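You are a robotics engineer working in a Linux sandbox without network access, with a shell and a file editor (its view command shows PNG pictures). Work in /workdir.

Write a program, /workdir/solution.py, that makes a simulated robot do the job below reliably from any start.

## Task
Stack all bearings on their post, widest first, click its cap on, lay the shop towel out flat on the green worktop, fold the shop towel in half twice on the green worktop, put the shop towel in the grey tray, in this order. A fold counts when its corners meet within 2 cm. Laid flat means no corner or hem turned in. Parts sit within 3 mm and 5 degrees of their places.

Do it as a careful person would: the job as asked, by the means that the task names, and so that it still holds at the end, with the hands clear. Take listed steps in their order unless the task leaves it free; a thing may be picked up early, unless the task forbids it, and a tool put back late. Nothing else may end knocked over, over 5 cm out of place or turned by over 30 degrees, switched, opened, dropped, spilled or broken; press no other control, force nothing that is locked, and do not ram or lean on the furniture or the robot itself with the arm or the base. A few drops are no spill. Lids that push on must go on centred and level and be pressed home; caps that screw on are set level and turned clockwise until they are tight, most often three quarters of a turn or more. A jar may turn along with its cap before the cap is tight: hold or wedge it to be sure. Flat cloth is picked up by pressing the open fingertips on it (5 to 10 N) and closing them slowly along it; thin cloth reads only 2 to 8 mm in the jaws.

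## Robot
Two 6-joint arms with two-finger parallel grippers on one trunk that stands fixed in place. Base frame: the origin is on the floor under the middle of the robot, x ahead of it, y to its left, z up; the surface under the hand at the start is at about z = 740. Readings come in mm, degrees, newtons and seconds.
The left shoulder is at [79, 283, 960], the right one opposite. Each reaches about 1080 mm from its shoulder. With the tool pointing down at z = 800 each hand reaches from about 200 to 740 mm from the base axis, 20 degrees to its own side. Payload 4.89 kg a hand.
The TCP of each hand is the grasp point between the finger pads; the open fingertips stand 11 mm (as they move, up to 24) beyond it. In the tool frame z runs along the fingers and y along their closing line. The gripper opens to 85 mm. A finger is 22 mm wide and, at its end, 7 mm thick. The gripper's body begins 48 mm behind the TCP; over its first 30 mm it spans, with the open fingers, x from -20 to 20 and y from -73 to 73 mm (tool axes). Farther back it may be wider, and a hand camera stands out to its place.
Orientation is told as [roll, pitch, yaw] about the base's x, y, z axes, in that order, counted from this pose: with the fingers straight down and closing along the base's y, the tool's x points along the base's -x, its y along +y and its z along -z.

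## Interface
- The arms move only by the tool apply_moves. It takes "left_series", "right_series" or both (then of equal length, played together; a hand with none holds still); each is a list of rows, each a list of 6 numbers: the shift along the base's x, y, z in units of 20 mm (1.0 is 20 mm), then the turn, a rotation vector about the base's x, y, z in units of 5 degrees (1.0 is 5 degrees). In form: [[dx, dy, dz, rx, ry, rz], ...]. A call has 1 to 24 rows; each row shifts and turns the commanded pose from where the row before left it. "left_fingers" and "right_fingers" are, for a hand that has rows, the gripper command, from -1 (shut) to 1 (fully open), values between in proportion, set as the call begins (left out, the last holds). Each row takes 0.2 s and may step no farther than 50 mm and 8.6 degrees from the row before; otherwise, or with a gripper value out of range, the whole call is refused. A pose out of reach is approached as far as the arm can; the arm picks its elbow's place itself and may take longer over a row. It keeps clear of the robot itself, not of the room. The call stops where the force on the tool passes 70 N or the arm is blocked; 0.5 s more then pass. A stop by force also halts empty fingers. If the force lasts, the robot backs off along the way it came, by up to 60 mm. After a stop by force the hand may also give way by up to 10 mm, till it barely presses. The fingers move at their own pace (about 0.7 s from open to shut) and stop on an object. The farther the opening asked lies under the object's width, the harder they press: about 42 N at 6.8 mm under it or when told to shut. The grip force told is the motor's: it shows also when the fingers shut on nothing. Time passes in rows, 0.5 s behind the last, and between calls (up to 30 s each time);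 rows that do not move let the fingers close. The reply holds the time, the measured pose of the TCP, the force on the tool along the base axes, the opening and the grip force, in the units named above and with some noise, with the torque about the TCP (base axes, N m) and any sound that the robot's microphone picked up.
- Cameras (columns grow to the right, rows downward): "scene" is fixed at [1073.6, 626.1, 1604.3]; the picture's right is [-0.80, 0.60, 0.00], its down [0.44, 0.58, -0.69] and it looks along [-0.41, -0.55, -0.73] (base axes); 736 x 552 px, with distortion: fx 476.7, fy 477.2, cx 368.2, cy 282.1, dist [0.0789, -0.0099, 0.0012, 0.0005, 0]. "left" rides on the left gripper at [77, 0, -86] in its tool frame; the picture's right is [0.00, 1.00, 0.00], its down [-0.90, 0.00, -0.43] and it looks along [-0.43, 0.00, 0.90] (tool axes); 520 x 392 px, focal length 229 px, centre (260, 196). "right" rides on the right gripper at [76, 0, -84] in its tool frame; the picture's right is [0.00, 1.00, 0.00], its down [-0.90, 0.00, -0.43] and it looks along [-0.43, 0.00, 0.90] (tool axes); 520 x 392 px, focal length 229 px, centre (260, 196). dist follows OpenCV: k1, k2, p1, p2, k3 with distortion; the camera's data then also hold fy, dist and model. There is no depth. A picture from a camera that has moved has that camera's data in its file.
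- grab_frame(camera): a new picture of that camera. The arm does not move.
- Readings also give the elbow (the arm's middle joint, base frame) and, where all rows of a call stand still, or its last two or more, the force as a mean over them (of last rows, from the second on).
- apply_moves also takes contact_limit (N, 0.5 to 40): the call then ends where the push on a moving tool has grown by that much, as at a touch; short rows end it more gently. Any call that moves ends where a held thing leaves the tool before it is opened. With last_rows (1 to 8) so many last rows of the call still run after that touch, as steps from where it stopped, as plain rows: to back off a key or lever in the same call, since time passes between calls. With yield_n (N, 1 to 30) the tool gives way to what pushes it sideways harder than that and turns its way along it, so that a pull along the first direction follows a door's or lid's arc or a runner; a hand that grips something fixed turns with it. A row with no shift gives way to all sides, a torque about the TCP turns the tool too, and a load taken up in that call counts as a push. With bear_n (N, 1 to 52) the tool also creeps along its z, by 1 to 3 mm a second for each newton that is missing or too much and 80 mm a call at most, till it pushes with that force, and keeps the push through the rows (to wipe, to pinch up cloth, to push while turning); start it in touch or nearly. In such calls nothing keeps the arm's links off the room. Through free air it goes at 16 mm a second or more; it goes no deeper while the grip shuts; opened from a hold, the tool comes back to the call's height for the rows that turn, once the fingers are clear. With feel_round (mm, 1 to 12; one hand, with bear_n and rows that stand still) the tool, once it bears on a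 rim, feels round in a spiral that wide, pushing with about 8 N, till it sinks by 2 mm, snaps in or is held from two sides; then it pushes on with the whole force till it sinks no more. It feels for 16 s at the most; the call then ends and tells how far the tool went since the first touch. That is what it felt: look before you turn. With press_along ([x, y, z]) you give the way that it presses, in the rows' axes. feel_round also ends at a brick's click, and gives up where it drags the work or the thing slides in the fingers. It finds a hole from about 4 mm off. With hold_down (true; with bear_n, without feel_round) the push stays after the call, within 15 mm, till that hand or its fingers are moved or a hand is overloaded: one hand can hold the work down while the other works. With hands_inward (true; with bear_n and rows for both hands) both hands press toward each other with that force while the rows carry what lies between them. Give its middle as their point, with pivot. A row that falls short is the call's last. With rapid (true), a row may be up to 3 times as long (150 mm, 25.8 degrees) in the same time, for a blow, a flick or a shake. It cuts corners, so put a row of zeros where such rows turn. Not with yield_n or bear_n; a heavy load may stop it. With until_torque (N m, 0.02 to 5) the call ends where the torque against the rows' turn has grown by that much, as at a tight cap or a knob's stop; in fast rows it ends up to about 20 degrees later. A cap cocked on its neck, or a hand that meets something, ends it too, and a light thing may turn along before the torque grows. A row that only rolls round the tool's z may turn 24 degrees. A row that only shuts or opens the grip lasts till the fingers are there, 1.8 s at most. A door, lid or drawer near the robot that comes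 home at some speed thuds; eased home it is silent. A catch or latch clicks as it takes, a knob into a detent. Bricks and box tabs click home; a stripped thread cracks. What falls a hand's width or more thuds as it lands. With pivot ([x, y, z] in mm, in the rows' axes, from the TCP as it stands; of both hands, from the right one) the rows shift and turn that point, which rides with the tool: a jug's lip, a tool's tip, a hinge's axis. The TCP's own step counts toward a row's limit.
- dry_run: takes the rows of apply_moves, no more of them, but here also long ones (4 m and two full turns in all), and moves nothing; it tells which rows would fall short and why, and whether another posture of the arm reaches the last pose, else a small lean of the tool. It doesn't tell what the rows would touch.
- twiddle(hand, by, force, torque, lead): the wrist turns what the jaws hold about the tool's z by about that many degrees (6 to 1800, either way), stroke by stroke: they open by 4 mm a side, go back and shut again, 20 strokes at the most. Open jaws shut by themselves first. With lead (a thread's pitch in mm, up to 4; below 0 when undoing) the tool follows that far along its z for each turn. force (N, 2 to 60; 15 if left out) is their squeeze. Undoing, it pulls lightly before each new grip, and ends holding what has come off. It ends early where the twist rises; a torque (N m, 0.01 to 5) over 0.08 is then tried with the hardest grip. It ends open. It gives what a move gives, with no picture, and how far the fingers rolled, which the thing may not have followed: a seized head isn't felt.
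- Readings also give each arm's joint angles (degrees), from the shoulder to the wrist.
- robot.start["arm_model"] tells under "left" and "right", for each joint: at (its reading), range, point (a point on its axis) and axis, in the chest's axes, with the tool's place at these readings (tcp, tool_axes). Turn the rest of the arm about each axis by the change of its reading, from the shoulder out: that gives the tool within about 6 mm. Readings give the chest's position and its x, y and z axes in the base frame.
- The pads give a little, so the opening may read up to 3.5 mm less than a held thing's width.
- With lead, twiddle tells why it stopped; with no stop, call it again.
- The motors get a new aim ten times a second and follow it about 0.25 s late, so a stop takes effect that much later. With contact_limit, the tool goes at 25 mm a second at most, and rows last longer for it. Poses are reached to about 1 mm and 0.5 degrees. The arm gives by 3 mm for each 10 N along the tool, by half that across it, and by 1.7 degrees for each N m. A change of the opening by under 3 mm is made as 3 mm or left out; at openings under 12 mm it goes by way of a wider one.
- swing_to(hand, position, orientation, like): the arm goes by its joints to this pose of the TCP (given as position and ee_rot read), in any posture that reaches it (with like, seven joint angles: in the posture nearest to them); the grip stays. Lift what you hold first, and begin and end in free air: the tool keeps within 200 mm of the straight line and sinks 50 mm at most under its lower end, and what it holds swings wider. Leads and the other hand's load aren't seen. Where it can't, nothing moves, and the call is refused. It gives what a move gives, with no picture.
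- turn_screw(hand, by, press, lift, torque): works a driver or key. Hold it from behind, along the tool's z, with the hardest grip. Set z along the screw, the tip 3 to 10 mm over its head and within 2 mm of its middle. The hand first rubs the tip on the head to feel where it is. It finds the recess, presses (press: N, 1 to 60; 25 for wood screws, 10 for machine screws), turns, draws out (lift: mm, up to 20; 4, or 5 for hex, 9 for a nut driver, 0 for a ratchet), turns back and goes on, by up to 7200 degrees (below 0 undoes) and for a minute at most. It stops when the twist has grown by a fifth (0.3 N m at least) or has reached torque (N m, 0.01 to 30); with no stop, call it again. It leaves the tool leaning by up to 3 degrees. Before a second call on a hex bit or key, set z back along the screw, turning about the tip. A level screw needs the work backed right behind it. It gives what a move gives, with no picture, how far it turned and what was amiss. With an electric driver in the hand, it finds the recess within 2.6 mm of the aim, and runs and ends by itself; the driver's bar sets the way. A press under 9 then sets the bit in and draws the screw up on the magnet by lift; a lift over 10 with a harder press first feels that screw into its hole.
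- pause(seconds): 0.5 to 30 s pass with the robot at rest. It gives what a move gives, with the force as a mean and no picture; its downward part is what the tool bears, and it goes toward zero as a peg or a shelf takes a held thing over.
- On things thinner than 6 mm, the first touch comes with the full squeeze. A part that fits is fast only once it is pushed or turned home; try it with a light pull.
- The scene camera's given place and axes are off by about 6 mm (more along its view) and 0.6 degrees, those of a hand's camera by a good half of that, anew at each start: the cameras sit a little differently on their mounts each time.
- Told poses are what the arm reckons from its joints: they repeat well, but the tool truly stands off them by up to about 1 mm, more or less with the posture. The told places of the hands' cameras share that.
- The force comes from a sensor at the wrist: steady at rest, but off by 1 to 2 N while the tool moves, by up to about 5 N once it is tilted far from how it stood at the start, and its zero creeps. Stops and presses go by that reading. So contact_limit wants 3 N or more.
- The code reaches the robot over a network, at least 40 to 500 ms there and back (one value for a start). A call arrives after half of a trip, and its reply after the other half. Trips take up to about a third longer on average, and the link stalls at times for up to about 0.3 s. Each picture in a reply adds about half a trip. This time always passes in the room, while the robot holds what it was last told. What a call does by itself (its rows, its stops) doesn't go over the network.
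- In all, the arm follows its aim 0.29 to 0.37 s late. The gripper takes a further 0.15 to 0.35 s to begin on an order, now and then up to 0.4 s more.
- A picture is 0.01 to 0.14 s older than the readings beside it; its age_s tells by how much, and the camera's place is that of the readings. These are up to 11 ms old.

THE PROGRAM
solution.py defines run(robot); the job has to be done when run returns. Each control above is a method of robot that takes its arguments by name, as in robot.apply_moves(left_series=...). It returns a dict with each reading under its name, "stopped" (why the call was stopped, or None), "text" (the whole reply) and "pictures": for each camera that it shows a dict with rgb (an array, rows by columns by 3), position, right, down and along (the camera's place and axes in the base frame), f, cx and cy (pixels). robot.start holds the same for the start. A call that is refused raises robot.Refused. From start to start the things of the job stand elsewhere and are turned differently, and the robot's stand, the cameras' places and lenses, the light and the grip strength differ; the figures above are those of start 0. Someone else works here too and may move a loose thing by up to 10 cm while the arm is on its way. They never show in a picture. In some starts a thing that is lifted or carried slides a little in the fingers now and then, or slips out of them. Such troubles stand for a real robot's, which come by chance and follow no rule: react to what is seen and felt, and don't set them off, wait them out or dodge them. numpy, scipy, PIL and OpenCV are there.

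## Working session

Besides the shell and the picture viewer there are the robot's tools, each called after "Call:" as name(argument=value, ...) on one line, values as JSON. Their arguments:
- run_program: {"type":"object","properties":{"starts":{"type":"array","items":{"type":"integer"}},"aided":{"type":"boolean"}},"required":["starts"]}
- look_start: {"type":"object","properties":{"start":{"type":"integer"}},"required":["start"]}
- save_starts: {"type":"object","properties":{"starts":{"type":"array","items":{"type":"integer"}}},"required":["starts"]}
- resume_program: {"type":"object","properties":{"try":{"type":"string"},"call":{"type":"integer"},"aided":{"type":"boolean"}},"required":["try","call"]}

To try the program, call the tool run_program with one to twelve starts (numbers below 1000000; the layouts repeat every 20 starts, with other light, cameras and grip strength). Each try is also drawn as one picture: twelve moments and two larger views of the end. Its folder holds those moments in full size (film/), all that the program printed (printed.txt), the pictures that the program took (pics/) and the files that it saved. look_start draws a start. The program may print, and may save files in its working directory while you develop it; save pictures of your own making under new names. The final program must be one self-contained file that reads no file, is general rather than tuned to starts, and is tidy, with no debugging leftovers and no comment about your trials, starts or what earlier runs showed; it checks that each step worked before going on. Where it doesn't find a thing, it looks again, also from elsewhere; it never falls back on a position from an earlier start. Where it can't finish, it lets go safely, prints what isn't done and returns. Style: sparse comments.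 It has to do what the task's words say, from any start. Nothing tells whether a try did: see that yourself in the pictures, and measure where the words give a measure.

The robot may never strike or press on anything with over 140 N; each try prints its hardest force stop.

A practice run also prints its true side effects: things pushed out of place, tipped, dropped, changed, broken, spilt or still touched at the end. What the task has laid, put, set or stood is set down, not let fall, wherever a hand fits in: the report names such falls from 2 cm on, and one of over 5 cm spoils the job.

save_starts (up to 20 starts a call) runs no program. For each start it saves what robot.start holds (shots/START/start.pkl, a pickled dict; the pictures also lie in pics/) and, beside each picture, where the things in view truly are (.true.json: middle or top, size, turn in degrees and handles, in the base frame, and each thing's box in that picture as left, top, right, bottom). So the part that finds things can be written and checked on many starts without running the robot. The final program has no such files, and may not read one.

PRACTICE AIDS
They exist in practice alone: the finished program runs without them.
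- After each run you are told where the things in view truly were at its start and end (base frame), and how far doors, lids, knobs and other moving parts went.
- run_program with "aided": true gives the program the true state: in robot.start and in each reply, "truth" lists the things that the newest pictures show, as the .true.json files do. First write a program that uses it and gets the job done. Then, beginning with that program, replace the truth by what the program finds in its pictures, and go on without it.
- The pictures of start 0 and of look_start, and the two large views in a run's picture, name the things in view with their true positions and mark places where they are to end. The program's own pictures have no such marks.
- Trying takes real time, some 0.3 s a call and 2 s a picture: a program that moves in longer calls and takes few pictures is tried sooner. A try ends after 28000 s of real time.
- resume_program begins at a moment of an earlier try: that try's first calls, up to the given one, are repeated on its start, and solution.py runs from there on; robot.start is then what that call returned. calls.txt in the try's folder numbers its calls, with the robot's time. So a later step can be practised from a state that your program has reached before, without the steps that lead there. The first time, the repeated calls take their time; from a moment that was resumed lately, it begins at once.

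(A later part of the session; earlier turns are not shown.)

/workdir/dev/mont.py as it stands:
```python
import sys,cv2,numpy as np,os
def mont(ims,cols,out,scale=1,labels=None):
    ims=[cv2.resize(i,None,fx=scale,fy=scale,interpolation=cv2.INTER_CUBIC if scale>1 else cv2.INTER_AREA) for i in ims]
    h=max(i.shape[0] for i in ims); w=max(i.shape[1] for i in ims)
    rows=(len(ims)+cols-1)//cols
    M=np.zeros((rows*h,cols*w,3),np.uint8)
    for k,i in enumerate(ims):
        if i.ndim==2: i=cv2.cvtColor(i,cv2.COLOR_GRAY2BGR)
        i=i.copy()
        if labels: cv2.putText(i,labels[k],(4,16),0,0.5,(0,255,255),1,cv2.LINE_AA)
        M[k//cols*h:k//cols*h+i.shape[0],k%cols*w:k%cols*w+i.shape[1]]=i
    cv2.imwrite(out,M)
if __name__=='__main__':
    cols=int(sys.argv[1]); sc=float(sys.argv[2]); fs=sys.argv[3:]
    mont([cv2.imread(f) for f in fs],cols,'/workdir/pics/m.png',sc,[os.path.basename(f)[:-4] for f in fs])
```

```bash
cd /workdir && ls runs | tr '\n' ' '; cat dev/lg.sh; dev/lg.sh "^(survey|spread|FLAT|UNFIN|smooth|slide|   taut|   TRUE survey)" runs/021_* | cut -c1-210 | head -230
```

```text
002_start10 003_start1 003_start14 003_start4 004_start1 004_start4 005_start0 005_start12 005_start13 005_start16 005_start18 005_start2 005_start5 005_start9 006_start16 007_start0 007_start13 007_start16 007_start2 007_start5 007_start9 008_start9 009_start0 010_start3 011_start0 011_start12 011_start16 011_start18 011_start3 011_start9 012_start9 013_start0 013_start12 013_start16 013_start18 013_start3 013_start9 014_start16 015_start16 016_start0 016_start9 017_start10 017_start18 017_start5 018_start16 019_start16 020_start16 021_start0 021_start12 021_start15 021_start16 021_start18 021_start3 021_start7 021_start8 022_start9 023_start9 024_start0 025_start9 026_start16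 027_start16 #!/bin/bash
# usage: lg.sh PATTERN dirs...
p=$1; shift
for d in "$@"; do echo "== $d"; grep -E "$p" $d/log.txt | sed 's/array(//g; s/np.float64(//g; s/\])/]/g; s/  */ /g; s/\. / /g; s/\.\]/]/g; s/\.,/,/g' | cut -c1-${W:-200}; done
== runs/021_start0
 TRUE survey [[684, -205, 741], [627, -290, 759], [769, -255, 741], [806, -76, 744]] 0.25 815.0
survey 0 20.5 0.25 0.78 [160 231 204 208] [ 0 26.5 11.9 17.1] [ 724.2 -210.3] 15.84 54.1
spread [([800, -91], 1, 0.79), ([ 783, -281], None, 0.07)] [5 5] False
 taut 275.2 ['left', 'right']
 TRUE survey [[439, -37, 741], [472, -321, 741], [798, -284, 741], [820, -2, 741]] 0.78 774.0
survey 1 68.2 0.77 0.91 [288 397 337 374] [ 0 3.1 11.5 27.3] [ 654.1 -185.4] 6.73 30.0
spread [([453, -52], 0, 1.0), ([ 487, -311], 1, 1.0)] [ 84 -76] True
 taut 346.2 ['left', 'right']
 TRUE survey [[821, 34, 754], [807, -333, 759], [434, -354, 741], [438, 34, 751]] 1.0 759.0
survey 2 117.1 0.97 0.97 [399 394 395 395] [ 3.5 7 3.8 16.6] [ 626.8 -158.9] 0.51 29.0
smooth [ 828.7 -353.6] 16.55 right 0 14 2.8
 TRUE survey [[821, 34, 755], [821, -343, 759], [434, -354, 741], [438, 34, 751]] 1.0 759.0
survey 3 136.5 0.97 0.97 [399 394 395 395] [3.9 6.1 4 5.1] [ 627.4 -158.8] 0.52 30.0
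FLAT 136.5
 TRUE survey [[434, 43, 749], [457, -347, 746], [456, -352, 741], [437, 38, 746]] 0.51 751.0
survey 4 181.3 0.49 0.97 [403 199 391 195] [4.5 4.2 4.4 2.6] [ 539.4 -150.2] 2.66 23.33
slide [ 539.4 -150.2] [ 629.4 -165.2] [625 -52.6] 87.34 11.46
 TRUE survey [[440, -160, 749], [809, -161, 751], [814, -168, 742], [445, -159, 747]] 0.45 770.0
survey 5 207.6 0.44 0.88 [199 396 147 377] [4 3.6 1.8 2.5] [640.3 -77.4] -4.29 36.67
 TRUE survey [[440, -160, 749], [809, -161, 751], [814, -168, 742], [445, -159, 747]] 0.45 770.0
survey 6 212.8 0.44 0.88 [199 396 147 378] [4.2 3.6 2.2 2.3] [640.7 -77 ] -4.09 36.5
slide [640.7 -77 ] [625 -52.6] [625 -52.6] 4.09 1.45
 TRUE survey [[431, -150, 749], [796, -134, 752], [803, -142, 742], [436, -149, 747]] 0.44 774.0
survey 7 232.5 0.43 0.87 [197 399 142 377] [3.7 3 1.8 3.3] [628.2 -59.6] -2.2 28.29
 TRUE survey [[431, -150, 749], [796, -134, 752], [803, -142, 742], [436, -149, 747]] 0.44 774.0
survey 8 239.2 0.43 0.87 [197 400 142 376] [3.7 3.1 2.2 2.8] [628 -59.9] -2.29 28.29
 TRUE survey [[431, -150, 749], [796, -134, 752], [803, -142, 742], [436, -149, 747]] 0.44 774.0
survey 9 245.9 0.43 0.87 [197 400 142 377] [3.7 3.4 1.1 2.8] [628.1 -59.6] -2.2 28.29
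 TRUE survey [[431, -150, 749], [796, -134, 752], [803, -142, 742], [436, -149, 747]] 0.44 774.0
survey 10 251.7 0.43 0.87 [197 399 142 377] [3.5 3.2 2 3.1] [628.6 -59.6] -2.15 28.96
== runs/021_start12
 TRUE survey [[463, -139, 741], [420, -234, 742], [568, -192, 741], [549, 1, 742]] 0.24 810.0
survey 0 16.4 0.24 0.8 [167 220 191 201] [ 3 25 16.8 17.5] [ 502.9 -134.5] 25.08 43.01
spread [([549, -25], None, 0.16), ([ 454, -224], None, 0.09)] [26 26] True
 taut 442.8 ['left', 'right']
 TRUE survey [[568, -132, 742], [789, -316, 765], [593, -83, 742], [809, 144, 757]] 0.4 773.0
survey 1 62.0 0.4 0.5 [440 348 357 368] [10.8 71.2 inf 39.1] [806.5 -87.8] -39.84 67.0
spread [([808, 130], None, 0.22), ([ 588, -130], 0, 1.0)] [169 -54] True
 taut 343.0 ['left', 'right']
 TRUE survey [[812, -256, 754], [425, -225, 741], [472, 159, 766], [839, 111, 753]] 0.97 774.0
survey 2 105.8 0.98 0.92 [398 377 398 393] [ 2.1 3 12.4 1.4] [642 -29.5] -5.45 -59.5
slide [642 -29.5] [642 -89.5] [625 -76] 5.45 351.78
 TRUE survey [[816, -294, 752], [438, -279, 741], [465, 112, 741], [811, 75, 754]] 0.94 762.0
survey 3 121.3 0.92 0.93 [391 362 393 385] [ 1.6 4.9 20.1 2 ] [638.6 -87.4] -2.39 -3.26
spread [([ 453, -265], 1, 0.91), ([ 810, -287], 0, 1.0)] [ -1 -176] True
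 taut 346.03 ['left', 'right']
 TRUE survey [[828, -266, 741], [803, 101, 760], [432, 118, 750], [451, -265, 745]] 0.98 760.0
survey 4 162.5 0.98 0.96 [396 398 398 395] [20.3 0.8 23.1 8.4] [629.8 -73 ] 0.37 -3.68
smooth [ 436.8 -277.2] 20.33 right 0 14 2.8
smooth [828 126.2] 23.06 left 0 14 2.8
smooth [ 832 -272] 8.38 right 0 14 2.8
 TRUE survey [[826, -268, 741], [820, 117, 756], [431, 116, 749], [450, -263, 741]] 0.99 757.0
survey 5 195.1 0.98 0.97 [399 397 400 394] [26.3 0 3.1 7.6] [629.6 -77.4] 0.45 -0.54
smooth [ 435 -282.2] 26.32 right 0 14 1.2
 TRUE survey [[823, -270, 741], [819, 116, 756], [430, 115, 744], [447, -265, 741]] 0.99 756.0
survey 6 209.6 0.98 0.97 [399 397 400 393] [23.5 3.7 3.7 7.8] [629.4 -77.4] 0.67 0.54
spread [([810, 108], 0, 0.85), ([ 809, -256], 1, 0.69)] [0 0] False
 taut 352.4 ['left', 'right']
 TRUE survey [[824, -273, 743], [825, 111, 757], [433, 119, 741], [441, -268, 750]] 1.0 757.0
survey 7 246.7 0.98 0.97 [407 399 394 395] [11.6 9.2 2.7 4.5] [631.5 -75.5] 0.0 -3.25
smooth [ 434.2 -279 ] 11.56 right 0 14 2.8
 TRUE survey [[824, -273, 744], [825, 111, 757], [433, 119, 741], [438, -274, 749]] 1.0 757.0
survey 8 263.2 0.99 0.97 [408 399 395 396] [7.7 8.7 2.6 4.4] [632 -75] 0.0 -4.25
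FLAT 263.2
 TRUE survey [[457, -268, 766], [463, 105, 756], [454, 121, 741], [451, -272, 749]] 0.5 773.0
survey 9 304.6 0.48 0.94 [395 192 397 193] [5.6 1.1 8.1 3 ] [548 -79.4] -3.22 -1.01
slide [548 -79.4] [638 -94.4] [625 -51] 93.22 80.65
 TRUE survey [[819, -139, 761], [443, -148, 747], [431, -157, 741], [819, -146, 751]] 0.51 765.0
survey 10 327.3 0.5 0.97 [198 399 197 400] [1.5 4.8 2 8.7] [629.6 -54.1] 1.0 40.32
 TRUE survey [[833, -135, 764], [451, -142, 747], [438, -151, 741], [824, -136, 750]] 0.5 764.0
survey 11 355.4 0.5 0.97 [198 399 197 405] [ 2.4 6.2 10.1 9.4] [640.8 -52.9] 0.55 28.25
slide [640.8 -52.9] [625 -51] [625 -51] -0.55 0.8
 TRUE survey [[818, -137, 762], [440, -143, 747], [427, -151, 741], [811, -136, 750]] 0.5 762.0
survey 12 370.8 0.5 0.98 [200 400 193 402] [1.6 3.3 8.6 7.3] [629 -51.5] 0.0 41.37
 TRUE survey [[421, -145, 741], [448, -145, 746], [437, -152, 741], [448, -135, 768]] 0.27 770.0
survey 13 414.3 0.26 0.88 [198 208 200 206] [ 5.4 13.1 16.4 0 ] [529.7 -62.4] -1.47 78.75
 TRUE survey [[514, -302, 745], [487, -321, 747], [497, -311, 745], [478, -338, 759]] 0.27 775.0
survey 14 459.4 0.27 0.91 [194 226 197 205] [ 0 0 6.8 18 ] [ 475.5 -443.4] 35.42 -65.42
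== runs/021_start15
 TRUE survey [[592, -190, 741], [500, -257, 747], [664, -311, 743], [720, -120, 741]] 0.26 810.0
survey 0 16.0 0.26 0.74 [125 213 241 199] [15.4 1.4 25.8 10.2] [ 630.5 -208.6] -32.15 37.55
spread [([ 712, -135], 1, 1.0), ([ 654, -337], None, 0.15)] [16 16] False
 taut 296.9 ['left', 'right']
 TRUE survey [[431, -41, 741], [463, -304, 744], [806, -338, 746], [813, -13, 741]] 0.81 775.0
survey 1 57.4 0.8 0.92 [329 400 349 349] [ 3.6 2.6 15.4 8.9] [ 643.6 -193.4] 4.79 28.03
spread [([445, -52], 0, 1.0), ([ 483, -352], 1, 0.61)] [ 89 -92] True
 taut 300.2 ['left', 'right']
 TRUE survey [[822, -20, 747], [843, -298, 741], [468, -327, 741], [441, -35, 759]] 0.81 764.0
survey 2 93.0 0.81 0.94 [315 397 333 395] [ 3.5 11.8 7.8 0 ] [ 637 -184.6] 2.24 35.48
spread [([810, -30], 0, 0.99), ([452, -38], 1, 0.54)] [190 13] True
 taut 341.72 ['left', 'right']
 TRUE survey [[841, 4, 743], [447, 14, 741], [440, -381, 741], [825, -369, 746]] 0.99 752.0
survey 3 136.3 0.98 0.98 [398 398 398 390] [ 2.1 3.8 3.9 18.7] [ 640.2 -188.4] -0.88 1.77
slide [ 640.2 -188.4] [ 625 -181.3] [ 625 -181.3] 0.88 55.47
 TRUE survey [[826, 11, 744], [437, 16, 741], [436, -378, 741], [813, -364, 746]] 0.98 752.0
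survey 4 154.2 0.97 0.98 [397 391 398 380] [ 2.1 3.3 2.4 18 ] [ 629.6 -184.3] -0.52 5.99
smooth [ 821.5 -385.2] 18.01 right 0 14 2.8
 TRUE survey [[848, -37, 744], [454, 2, 741], [463, -392, 741], [820, -399, 741]] 0.91 761.0
survey 5 169.6 0.9 0.91 [396 400 373 361] [ 0 4.5 2.2 10.8] [ 639.2 -205.9] -3.65 4.48
smooth [ 827.3 -406.8] 10.85 right 0 14 1.2
 TRUE survey [[848, -37, 744], [454, 2, 741], [463, -392, 741], [822, -400, 741]] 0.91 756.0
survey 6 184.5 0.91 0.92 [396 400 377 364] [ 0.6 4.6 2.1 13.2] [ 639.9 -206.4] -3.58 2.86
spread [([466, -12], 1, 1.0), ([ 476, -380], 0, 0.93)] [101 -89] True
 taut 356.1 ['left', 'right']
 TRUE survey [[434, 10, 741], [809, -2, 757], [821, -369, 755], [488, -337, 741]] 0.99 757.0
survey 7 224.8 0.97 0.96 [399 402 394 398] [34.9 3.6 20 7.3] [ 636.6 -182.8] 1.06 8.99
smooth [ 440.2 -386.3] 34.92 right 0 14 2.8
smooth [835.8 20.3] 20.01 left 0 14 2.8
 TRUE survey [[434, 10, 741], [824, 12, 758], [821, -369, 755], [488, -335, 741]] 0.99 758.0
survey 8 250.3 0.97 0.96 [397 402 394 400] [36.6 3.6 6.6 6.3] [ 636.1 -182.4] 0.99 8.99
smooth [ 438.7 -385.7] 36.59 right 0 14 1.2
 TRUE survey [[434, 10, 742], [824, 11, 758], [823, -372, 751], [486, -335, 741]] 1.0 758.0
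survey 9 265.4 0.97 0.96 [395 402 399 397] [35.7 3.5 6 7.6] [ 635.1 -182.6] 1.04 9.01
spread [([817, 4], 0, 0.76), ([451, -4], 1, 0.86)] [182 -1] True
 taut 370.6 ['left', 'right']
 TRUE survey [[841, -371, 748], [820, 18, 741], [426, -10, 741], [463, -399, 749]] 0.99 753.0
survey 10 317.8 0.97 0.97 [401 400 396 392] [6.7 5.7 4 6 ] [ 635.6 -192.2] 3.66 2.74
FLAT 317.8
 TRUE survey [[468, -391, 764], [456, -15, 756], [438, -6, 741], [467, -396, 741]] 0.51 764.0
survey 11 355.0 0.5 0.97 [405 196 409 195] [5.5 7.4 1.8 4.1] [ 548.3 -195.5] 3.93 -3.3
slide [ 548.3 -195.5] [ 548.3 -195.5] [ 625 -230.3] 86.07 176.52
 TRUE survey [[815, -322, 764], [438, -310, 756], [427, -326, 741], [817, -325, 741]] 0.51 764.0
survey 12 375.2 0.5 0.98 [200 396 200 401] [8.2 2.5 2.2 5.1] [ 623.9 -230.6] 0.19 59.95
 TRUE survey [[815, -322, 764], [438, -310, 756], [427, -326, 741], [817, -325, 741]] 0.51 764.0
survey 13 383.2 0.49 0.98 [199 397 198 400] [8.3 2.8 2.6 3.2] [ 623 -230.4] 0.52 60.84
 TRUE survey [[815, -322, 764], [438, -310, 756], [427, -326, 741], [817, -325, 741]] 0.51 764.0
survey 14 388.8 0.5 0.98 [199 397 199 402] [8.3 2.4 1.3 4.2] [ 623.5 -230 ] 0.35 60.51
 TRUE survey [[815, -322, 764], [438, -310, 756], [427, -326, 741], [817, -325, 741]] 0.51 764.0
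survey 15 394.6 0.5 0.98 [199 397 200 401] [7.5 2.5 2.4 3.7] [ 624.4 -230.2] 0.18 60.35
 TRUE survey [[815, -322, 764], [438, -310, 756], [427, -326, 741], [817, -325, 741]] 0.51 764.0
survey 16 400.1 0.5 0.98 [199 396 200 401] [7.9 2.5 1.5 5.1] [ 623.9 -230.2] 0.18 60.37
== runs/021_start16
 TRUE survey [[623, -74, 741], [595, -176, 745], [728, -124, 741], [730, 77, 741]] 0.24 803.0
survey 0 16.2 0.25 0.77 [140 254 176 228] [13.7 13.3 20.5 0 ] [671.6 -50 ] 40.1 82.59
spread [([724, 69], None, 0.15), ([ 633, -166], None, 0.17)] [21 21] False
 taut 430.1 ['left', 'right']
 TRUE survey [[560, -131, 741], [777, -312, 756], [637, -27, 741], [794, 177, 741]] 0.52 771.0
survey 1 59.6 0.52 0.64 [404 316 400 364] [ 3.8 14.7 inf 54.8] [794.7 -77.7] -36.96 31.09
spread [([797, 158], 1, 1.0), ([ 575, -130], 0, 1.0)] [131 -50] True
 taut 350.53 ['left', 'right']
 TRUE survey [[822, -246, 758], [436, -265, 741], [431, 132, 741], [814, 118, 753]] 0.99 758.0
survey 2 101.1 0.98 0.97 [401 403 394 396] [ 2 4.8 15 7.7] [629.5 -65.2] 0.17 40.27
smooth [831.2 136.2] 14.97 left 0 14 2.8
 TRUE survey [[822, -246, 758], [436, -265, 741], [431, 131, 741], [821, 124, 754]] 0.99 758.0
survey 3 117.5 0.98 0.98 [399 403 396 396] [2.1 4.5 7.5 7.9] [629.1 -65.2] 0.21 40.27
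FLAT 117.5
 TRUE survey [[445, -258, 741], [460, -267, 741], [439, 128, 741], [435, 119, 741]] 0.51 757.0
survey 4 157.1 0.51 0.96 [400 195 397 201] [ 8 15.2 0 4 ] [538.9 -57.4] 2.86 26.52
slide [538.9 -57.4] [598.9 -57.4] [625 -45.3] 87.14 4.82
 TRUE survey [[818, -156, 741], [827, -141, 741], [433, -138, 741], [441, -143, 741]] 0.5 757.0
survey 5 179.4 0.5 0.96 [199 402 203 399] [13.5 1.6 0 7.5] [628.3 -51.6] -1.09 45.0
 TRUE survey [[825, -150, 741], [834, -133, 741], [443, -132, 741], [452, -137, 741]] 0.5 758.0
survey 6 203.8 0.5 0.97 [198 400 199 401] [13.2 1.4 2.1 12.1] [639.6 -49.2] -2.14 32.14
slide [639.6 -49.2] [625 -45.3] [625 -45.3] 2.14 0.76
 TRUE survey [[814, -143, 741], [822, -125, 741], [432, -134, 741], [443, -138, 741]] 0.5 757.0
survey 7 219.1 0.5 0.97 [202 400 200 398] [13.3 2.9 3.6 12.3] [625.8 -46.2] -0.44 46.78
smooth [ 823.1 -149.7] 12.3 right 0 14 2.8
 TRUE survey [[816, -143, 741], [822, -125, 741], [432, -134, 741], [443, -138, 741]] 0.5 757.0
survey 8 233.7 0.5 0.97 [201 399 200 399] [14.1 3 2.6 9.7] [625.8 -46.3] -0.43 47.17
 TRUE survey [[434, -135, 754], [447, -106, 758], [445, -134, 741], [455, -142, 741]] 0.26 770.0
survey 9 277.4 0.25 0.89 [190 205 192 206] [ 9.9 13.7 0 9.9] [532 -33.7] 2.44 78.0
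 TRUE survey [[502, -366, 765], [521, -394, 760], [495, -369, 745], [486, -371, 745]] 0.26 774.0
survey 10 322.6 0.28 0.92 [220 217 206 200] [ 8.1 12.1 10.5 3.2] [ 584.9 -469.1] -2.89 -43.18
== runs/021_start18
 TRUE survey [[473, -200, 741], [391, -275, 743], [514, -350, 750], [615, -136, 741]] 0.25 815.0
survey 0 19.4 0.25 0.74 [ 94 225 192 184] [0 0 5.5 6.7] [ 506.4 -247.7] -0.54 -7.2
spread [([ 605, -151], 1, 1.0), ([ 527, -339], None, 0.1)] [23 23] False
 taut 306.1 ['left', 'right']
 TRUE survey [[439, -33, 741], [481, -291, 743], [774, -326, 749], [812, 24, 741]] 0.79 778.0
survey 1 62.2 0.78 0.9 [323 395 319 348] [ 2.2 4.2 12.6 3.2] [ 660.3 -170.2] 10.15 -2.74
spread [([809, 5], 1, 0.6), ([454, -45], 0, 1.0)] [198 -7] True
 taut 338.77 ['left', 'right']
 TRUE survey [[826, -321, 754], [436, -315, 741], [450, 68, 769], [818, 44, 763]] 0.99 769.0
survey 2 106.1 0.97 0.96 [401 395 398 396] [ 1.8 2.8 21.5 3.8] [ 637.4 -119.9] -1.64 -9.47
slide [ 637.4 -119.9] [ 625 -137.3] [ 625 -137.3] 1.64 51.82
 TRUE survey [[819, -332, 752], [427, -326, 741], [443, 63, 742], [801, 31, 763]] 0.98 763.0
survey 3 123.8 0.96 0.95 [394 384 390 397] [ 1.8 7 18.8 2.9] [ 630.8 -130.9] -1.52 -0.47
smooth [823.3 53.1] 18.84 left 0 14 2.8
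 TRUE survey [[834, -303, 750], [441, -319, 741], [470, 74, 741], [813, 40, 750]] 0.89 766.0
survey 4 140.1 0.88 0.88 [398 354 359 398] [ 3.2 0 13.3 3.5] [ 643.3 -122 ] -1.22 -6.47
smooth [824 51.9] 13.26 left 0 14 1.2
 TRUE survey [[567, 14, 747], [513, -151, 741], [449, -25, 744], [443, -125, 756]] 0.27 785.0
survey 5 157.8 0.25 0.68 [185 184 169 248] [16.1 3.6 9.7 11 ] [ 508.6 -123.6] 18.75 61.66
spread [([568, -7], None, 0.25), ([ 427, -234], None, 0.2)] [98 32] True
 taut 365.2 ['left', 'right']
 TRUE survey [[832, 66, 746], [481, -103, 741], [603, -314, 742], [717, -283, 752]] 0.7 777.0
survey 6 202.6 0.69 0.75 [308 410 373 394] [ 0 1.6 17.4 inf] [ 729.6 -180.5] 24.1 25.02
spread [([827, 53], 0, 0.85), ([ 498, -110], 1, 1.0)] [154 -23] True
 taut 348.45 ['left', 'right']
 TRUE survey [[819, 50, 750], [815, -319, 754], [436, -344, 741], [437, 38, 746]] 0.98 754.0
survey 7 250.9 0.96 0.96 [392 386 393 393] [ 1.6 10.9 9.3 8.7] [ 628.1 -141.3] 2.39 8.7
smooth [433 48.7] 10.95 left 0 -8 2.8
smooth [819 64.7] 9.27 left 0 14 2.8
smooth [ 829.6 -328.5] 8.67 right 0 14 2.8
 TRUE survey [[792, 71, 747], [803, -308, 754], [420, -313, 741], [406, 60, 749]] 0.95 754.0
survey 8 285.6 0.94 0.94 [395 387 394 388] [ 2.3 16.5 7.4 3.9] [ 606.9 -117.8] 1.85 -4.47
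spread [([ 436, -298], 0, 0.91), ([ 792, -297], 1, 0.85)] [ -2 -182] True
 taut 323.36 ['left', 'right']
 TRUE survey [[481, -348, 750], [840, -306, 754], [770, 41, 743], [443, 6, 744]] 0.89 764.0
survey 9 335.2 0.87 0.94 [365 363 392 363] [ 2.2 12 0 8.5] [ 641.1 -163.4] 7.29 -3.52
spread [([784, 36], 0, 0.55), ([456, -4], 1, 0.61)] [170 -5] True
 taut 317.94 ['left', 'right']
 TRUE survey [[443, -323, 745], [474, 50, 757], [837, 22, 750], [813, -303, 759]] 0.95 765.0
survey 10 379.3 0.93 0.95 [399 374 376 388] [ 7.7 16.7 5.6 18.6] [ 641.3 -135 ] -1.31 9.53
smooth [460.7 68.9] 16.71 left 0 -22 2.8
smooth [ 830.5 -329.8] 18.62 right 0 14 2.8
 TRUE survey [[442, -321, 744], [467, 57, 750], [835, 26, 744], [833, -322, 748]] 0.97 757.0
survey 11 406.4 0.95 0.94 [402 383 380 395] [ 7.6 20 5.6 8.3] [ 641.4 -127.7] -0.57 0.64
smooth [453.4 73.9] 19.95 left -30 -22 1.2
smooth [ 838.5 -331.8] 8.33 right 0 14 1.2
 TRUE survey [[437, -312, 745], [470, 63, 749], [835, 27, 743], [828, -327, 745]] 0.96 757.0
survey 12 432.3 0.94 0.93 [403 381 383 397] [ 8.5 23.9 4.5 9.4] [ 641 -123.7] -2.36 -7.47
spread [([ 455, -298], 0, 0.66), ([ 816, -313], 1, 0.62)] [ -1 -180] True
 taut 349.75 ['left', 'right']
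UNFINISHED the towel does not lie flat
== runs/021_start3
 TRUE survey [[608, -322, 741], [528, -388, 742], [689, -396, 744], [767, -225, 741]] 0.27 814.0
survey 0 15.4 0.27 0.77 [133 230 213 217] [ 0 5.4 16.4 15.8] [ 655.2 -343.6] 3.01 54.46
spread alone right [ 759 -242] False
 taut 0.0 ['right']
 TRUE survey [[495, -235, 742], [474, -335, 757], [489, -240, 752], [815, -222, 741]] 0.33 786.0
survey 1 54.2 0.33 0.57 [275 414 272 387] [49.5 0 95 inf] [ 617.8 -276.8] -18.09 61.43
spread [([ 515, -135], None, 0.23), ([ 806, -238], 1, 0.6)] [-71 -71] False
 taut 328.3 ['left', 'right']
 TRUE survey [[612, -176, 750], [588, -26, 741], [739, -92, 748], [814, -413, 741]] 0.46 778.0
survey 2 95.9 0.45 0.57 [358 308 801 673] [ inf 0 inf 460.3] [ 697.5 -220.5] -11.13 -15.53
spread [([814, -82], None, 0.05), ([ 805, -409], 1, 0.6)] [2 2] False
 taut 324.7 ['left', 'right']
 TRUE survey [[553, -240, 751], [603, -26, 742], [719, -99, 760], [810, -407, 741]] 0.54 783.0
```

```bash
cd /workdir && W=150 dev/lg.sh "^(spread|FLAT|UNFIN|   taut|   TRUE survey)" runs/021_start3 runs/021_start7 runs/021_start8 | head -90; ls runs/021_start3 | head -40 | tr '\n' ' '; python3 dev/mont.py 7 0.4 runs/021_start3/cloth_0[0-6].jpg runs/021_start7/cloth_0[0-6].jpg
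```

```text
== runs/021_start3
 TRUE survey [[608, -322, 741], [528, -388, 742], [689, -396, 744], [767, -225, 741]] 0.27 814.0
spread alone right [ 759 -242] False
 taut 0.0 ['right']
 TRUE survey [[495, -235, 742], [474, -335, 757], [489, -240, 752], [815, -222, 741]] 0.33 786.0
spread [([ 515, -135], None, 0.23), ([ 806, -238], 1, 0.6)] [-71 -71] False
 taut 328.3 ['left', 'right']
 TRUE survey [[612, -176, 750], [588, -26, 741], [739, -92, 748], [814, -413, 741]] 0.46 778.0
spread [([814, -82], None, 0.05), ([ 805, -409], 1, 0.6)] [2 2] False
 taut 324.7 ['left', 'right']
 TRUE survey [[553, -240, 751], [603, -26, 742], [719, -99, 760], [810, -407, 741]] 0.54 783.0
spread [([811, -65], None, 0.11), ([ 802, -397], 1, 0.6)] [2 2] False
 taut 334.4 ['left', 'right']
 TRUE survey [[497, -365, 741], [588, -26, 741], [718, -85, 744], [802, -412, 741]] 0.66 774.0
spread [([ 514, -357], 0, 1.0), ([ 815, -396], 1, 0.6)] [ 5 -82] True
 taut 284.77 ['left', 'right']
 TRUE survey [[761, -82, 746], [454, -116, 741], [511, -404, 741], [784, -387, 761]] 0.74 791.0
spread [([ 468, -129], 1, 1.0), ([ 584, -413], None, 0.01)] [ 93 -126] True
 taut 309.9 ['left', 'right']
 TRUE survey [[450, -160, 741], [807, -89, 754], [768, -327, 742], [546, -463, 756]] 0.83 769.0
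spread [([794, -91], 1, 0.6), ([ 466, -170], 0, 1.0)] [112 -20] True
 taut 335.9 ['left', 'right']
UNFINISHED the towel does not lie flat
== runs/021_start7
 TRUE survey [[581, -41, 741], [493, -117, 745], [636, -170, 741], [750, 31, 741]] 0.27 807.0
spread [([740, 17], 1, 0.72), ([ 649, -146], None, 0.05)] [29 29] False
 taut 275.4 ['left', 'right']
 TRUE survey [[479, 32, 741], [486, -211, 741], [769, -222, 741], [815, 85, 748]] 0.72 781.0
spread [([807, 67], 1, 0.6), ([ 778, -240], None, 0.13)] [5 5] False
 taut 299.0 ['left', 'right']
 TRUE survey [[479, 103, 741], [532, -289, 741], [806, -245, 741], [833, 116, 741]] 0.87 767.0
spread [([805, 107], 1, 0.6), ([ 811, -242], None, 0.11)] [-1 -1] False
 taut 326.1 ['left', 'right']
 TRUE survey [[484, 122, 741], [520, -272, 741], [800, -248, 741], [834, 111, 741]] 0.84 769.0
spread [([823, 90], 1, 0.6), ([ 813, -248], None, 0.18)] [2 2] False
 taut 325.0 ['left', 'right']
 TRUE survey [[483, 121, 741], [508, -275, 741], [803, -254, 746], [815, 109, 741]] 0.87 760.0
spread [([807, 112], 1, 0.6), ([ 812, -235], None, 0.09)] [-1 -1] False
 taut 340.0 ['left', 'right']
 TRUE survey [[490, 119, 741], [527, -276, 741], [808, -252, 752], [814, 94, 744]] 0.84 762.0
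spread [([769, 118], None, 0.01), ([ 827, -247], 1, 0.86)] [-9 -9] False
 taut 361.7 ['left', 'right']
 TRUE survey [[524, 139, 741], [522, -258, 741], [788, -244, 741], [821, 91, 750]] 0.82 765.0
spread [([820, 110], None, 0.12), ([ 815, -250], 1, 0.6)] [1 1] False
 taut 338.6 ['left', 'right']
UNFINISHED the towel does not lie flat
== runs/021_start8
 TRUE survey [[575, -146, 741], [493, -213, 742], [653, -260, 742], [745, -53, 741]] 0.27 799.0
spread [([734, -67], 1, 0.72), ([ 639, -271], None, 0.12)] [25 25] False
 taut 305.2 ['left', 'right']
 TRUE survey [[438, -12, 741], [476, -384, 741], [826, -303, 757], [818, 14, 741]] 0.91 766.0
spread [([453, -27], 0, 1.0), ([ 493, -370], 1, 1.0)] [ 85 -92] True
 taut 346.6 ['left', 'right']
 TRUE survey [[819, 36, 750], [809, -328, 758], [434, -355, 753], [433, 27, 752]] 0.99 758.0
 TRUE survey [[819, 36, 750], [823, -341, 758], [434, -355, 753], [433, 27, 752]] 0.99 758.0
FLAT 125.8
 TRUE survey [[438, 37, 750], [452, -350, 746], [448, -357, 746], [438, 26, 752]] 0.51 755.0
 TRUE survey [[427, -194, 749], [812, -201, 745], [819, -206, 746], [437, -197, 751]] 0.5 754.0
 TRUE survey [[434, -188, 744], [436, -178, 755], [435, -184, 765], [442, -196, 744]] 0.25 768.0
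 TRUE survey [[519, -427, 751], [529, -443, 761], [502, -447, 756], [515, -426, 751]] 0.26 769.0
calls.txt cloth_00.jpg cloth_01.jpg cloth_02.jpg cloth_03.jpg cloth_04.jpg cloth_05.jpg cloth_06.jpg film film.png log.txt overview_00.pkl pics printed.txt solution.py survey_00.pkl survey_01.pkl survey_02.pkl survey_03.pkl survey_04.pkl survey_05.pkl survey_06.pkl 
```

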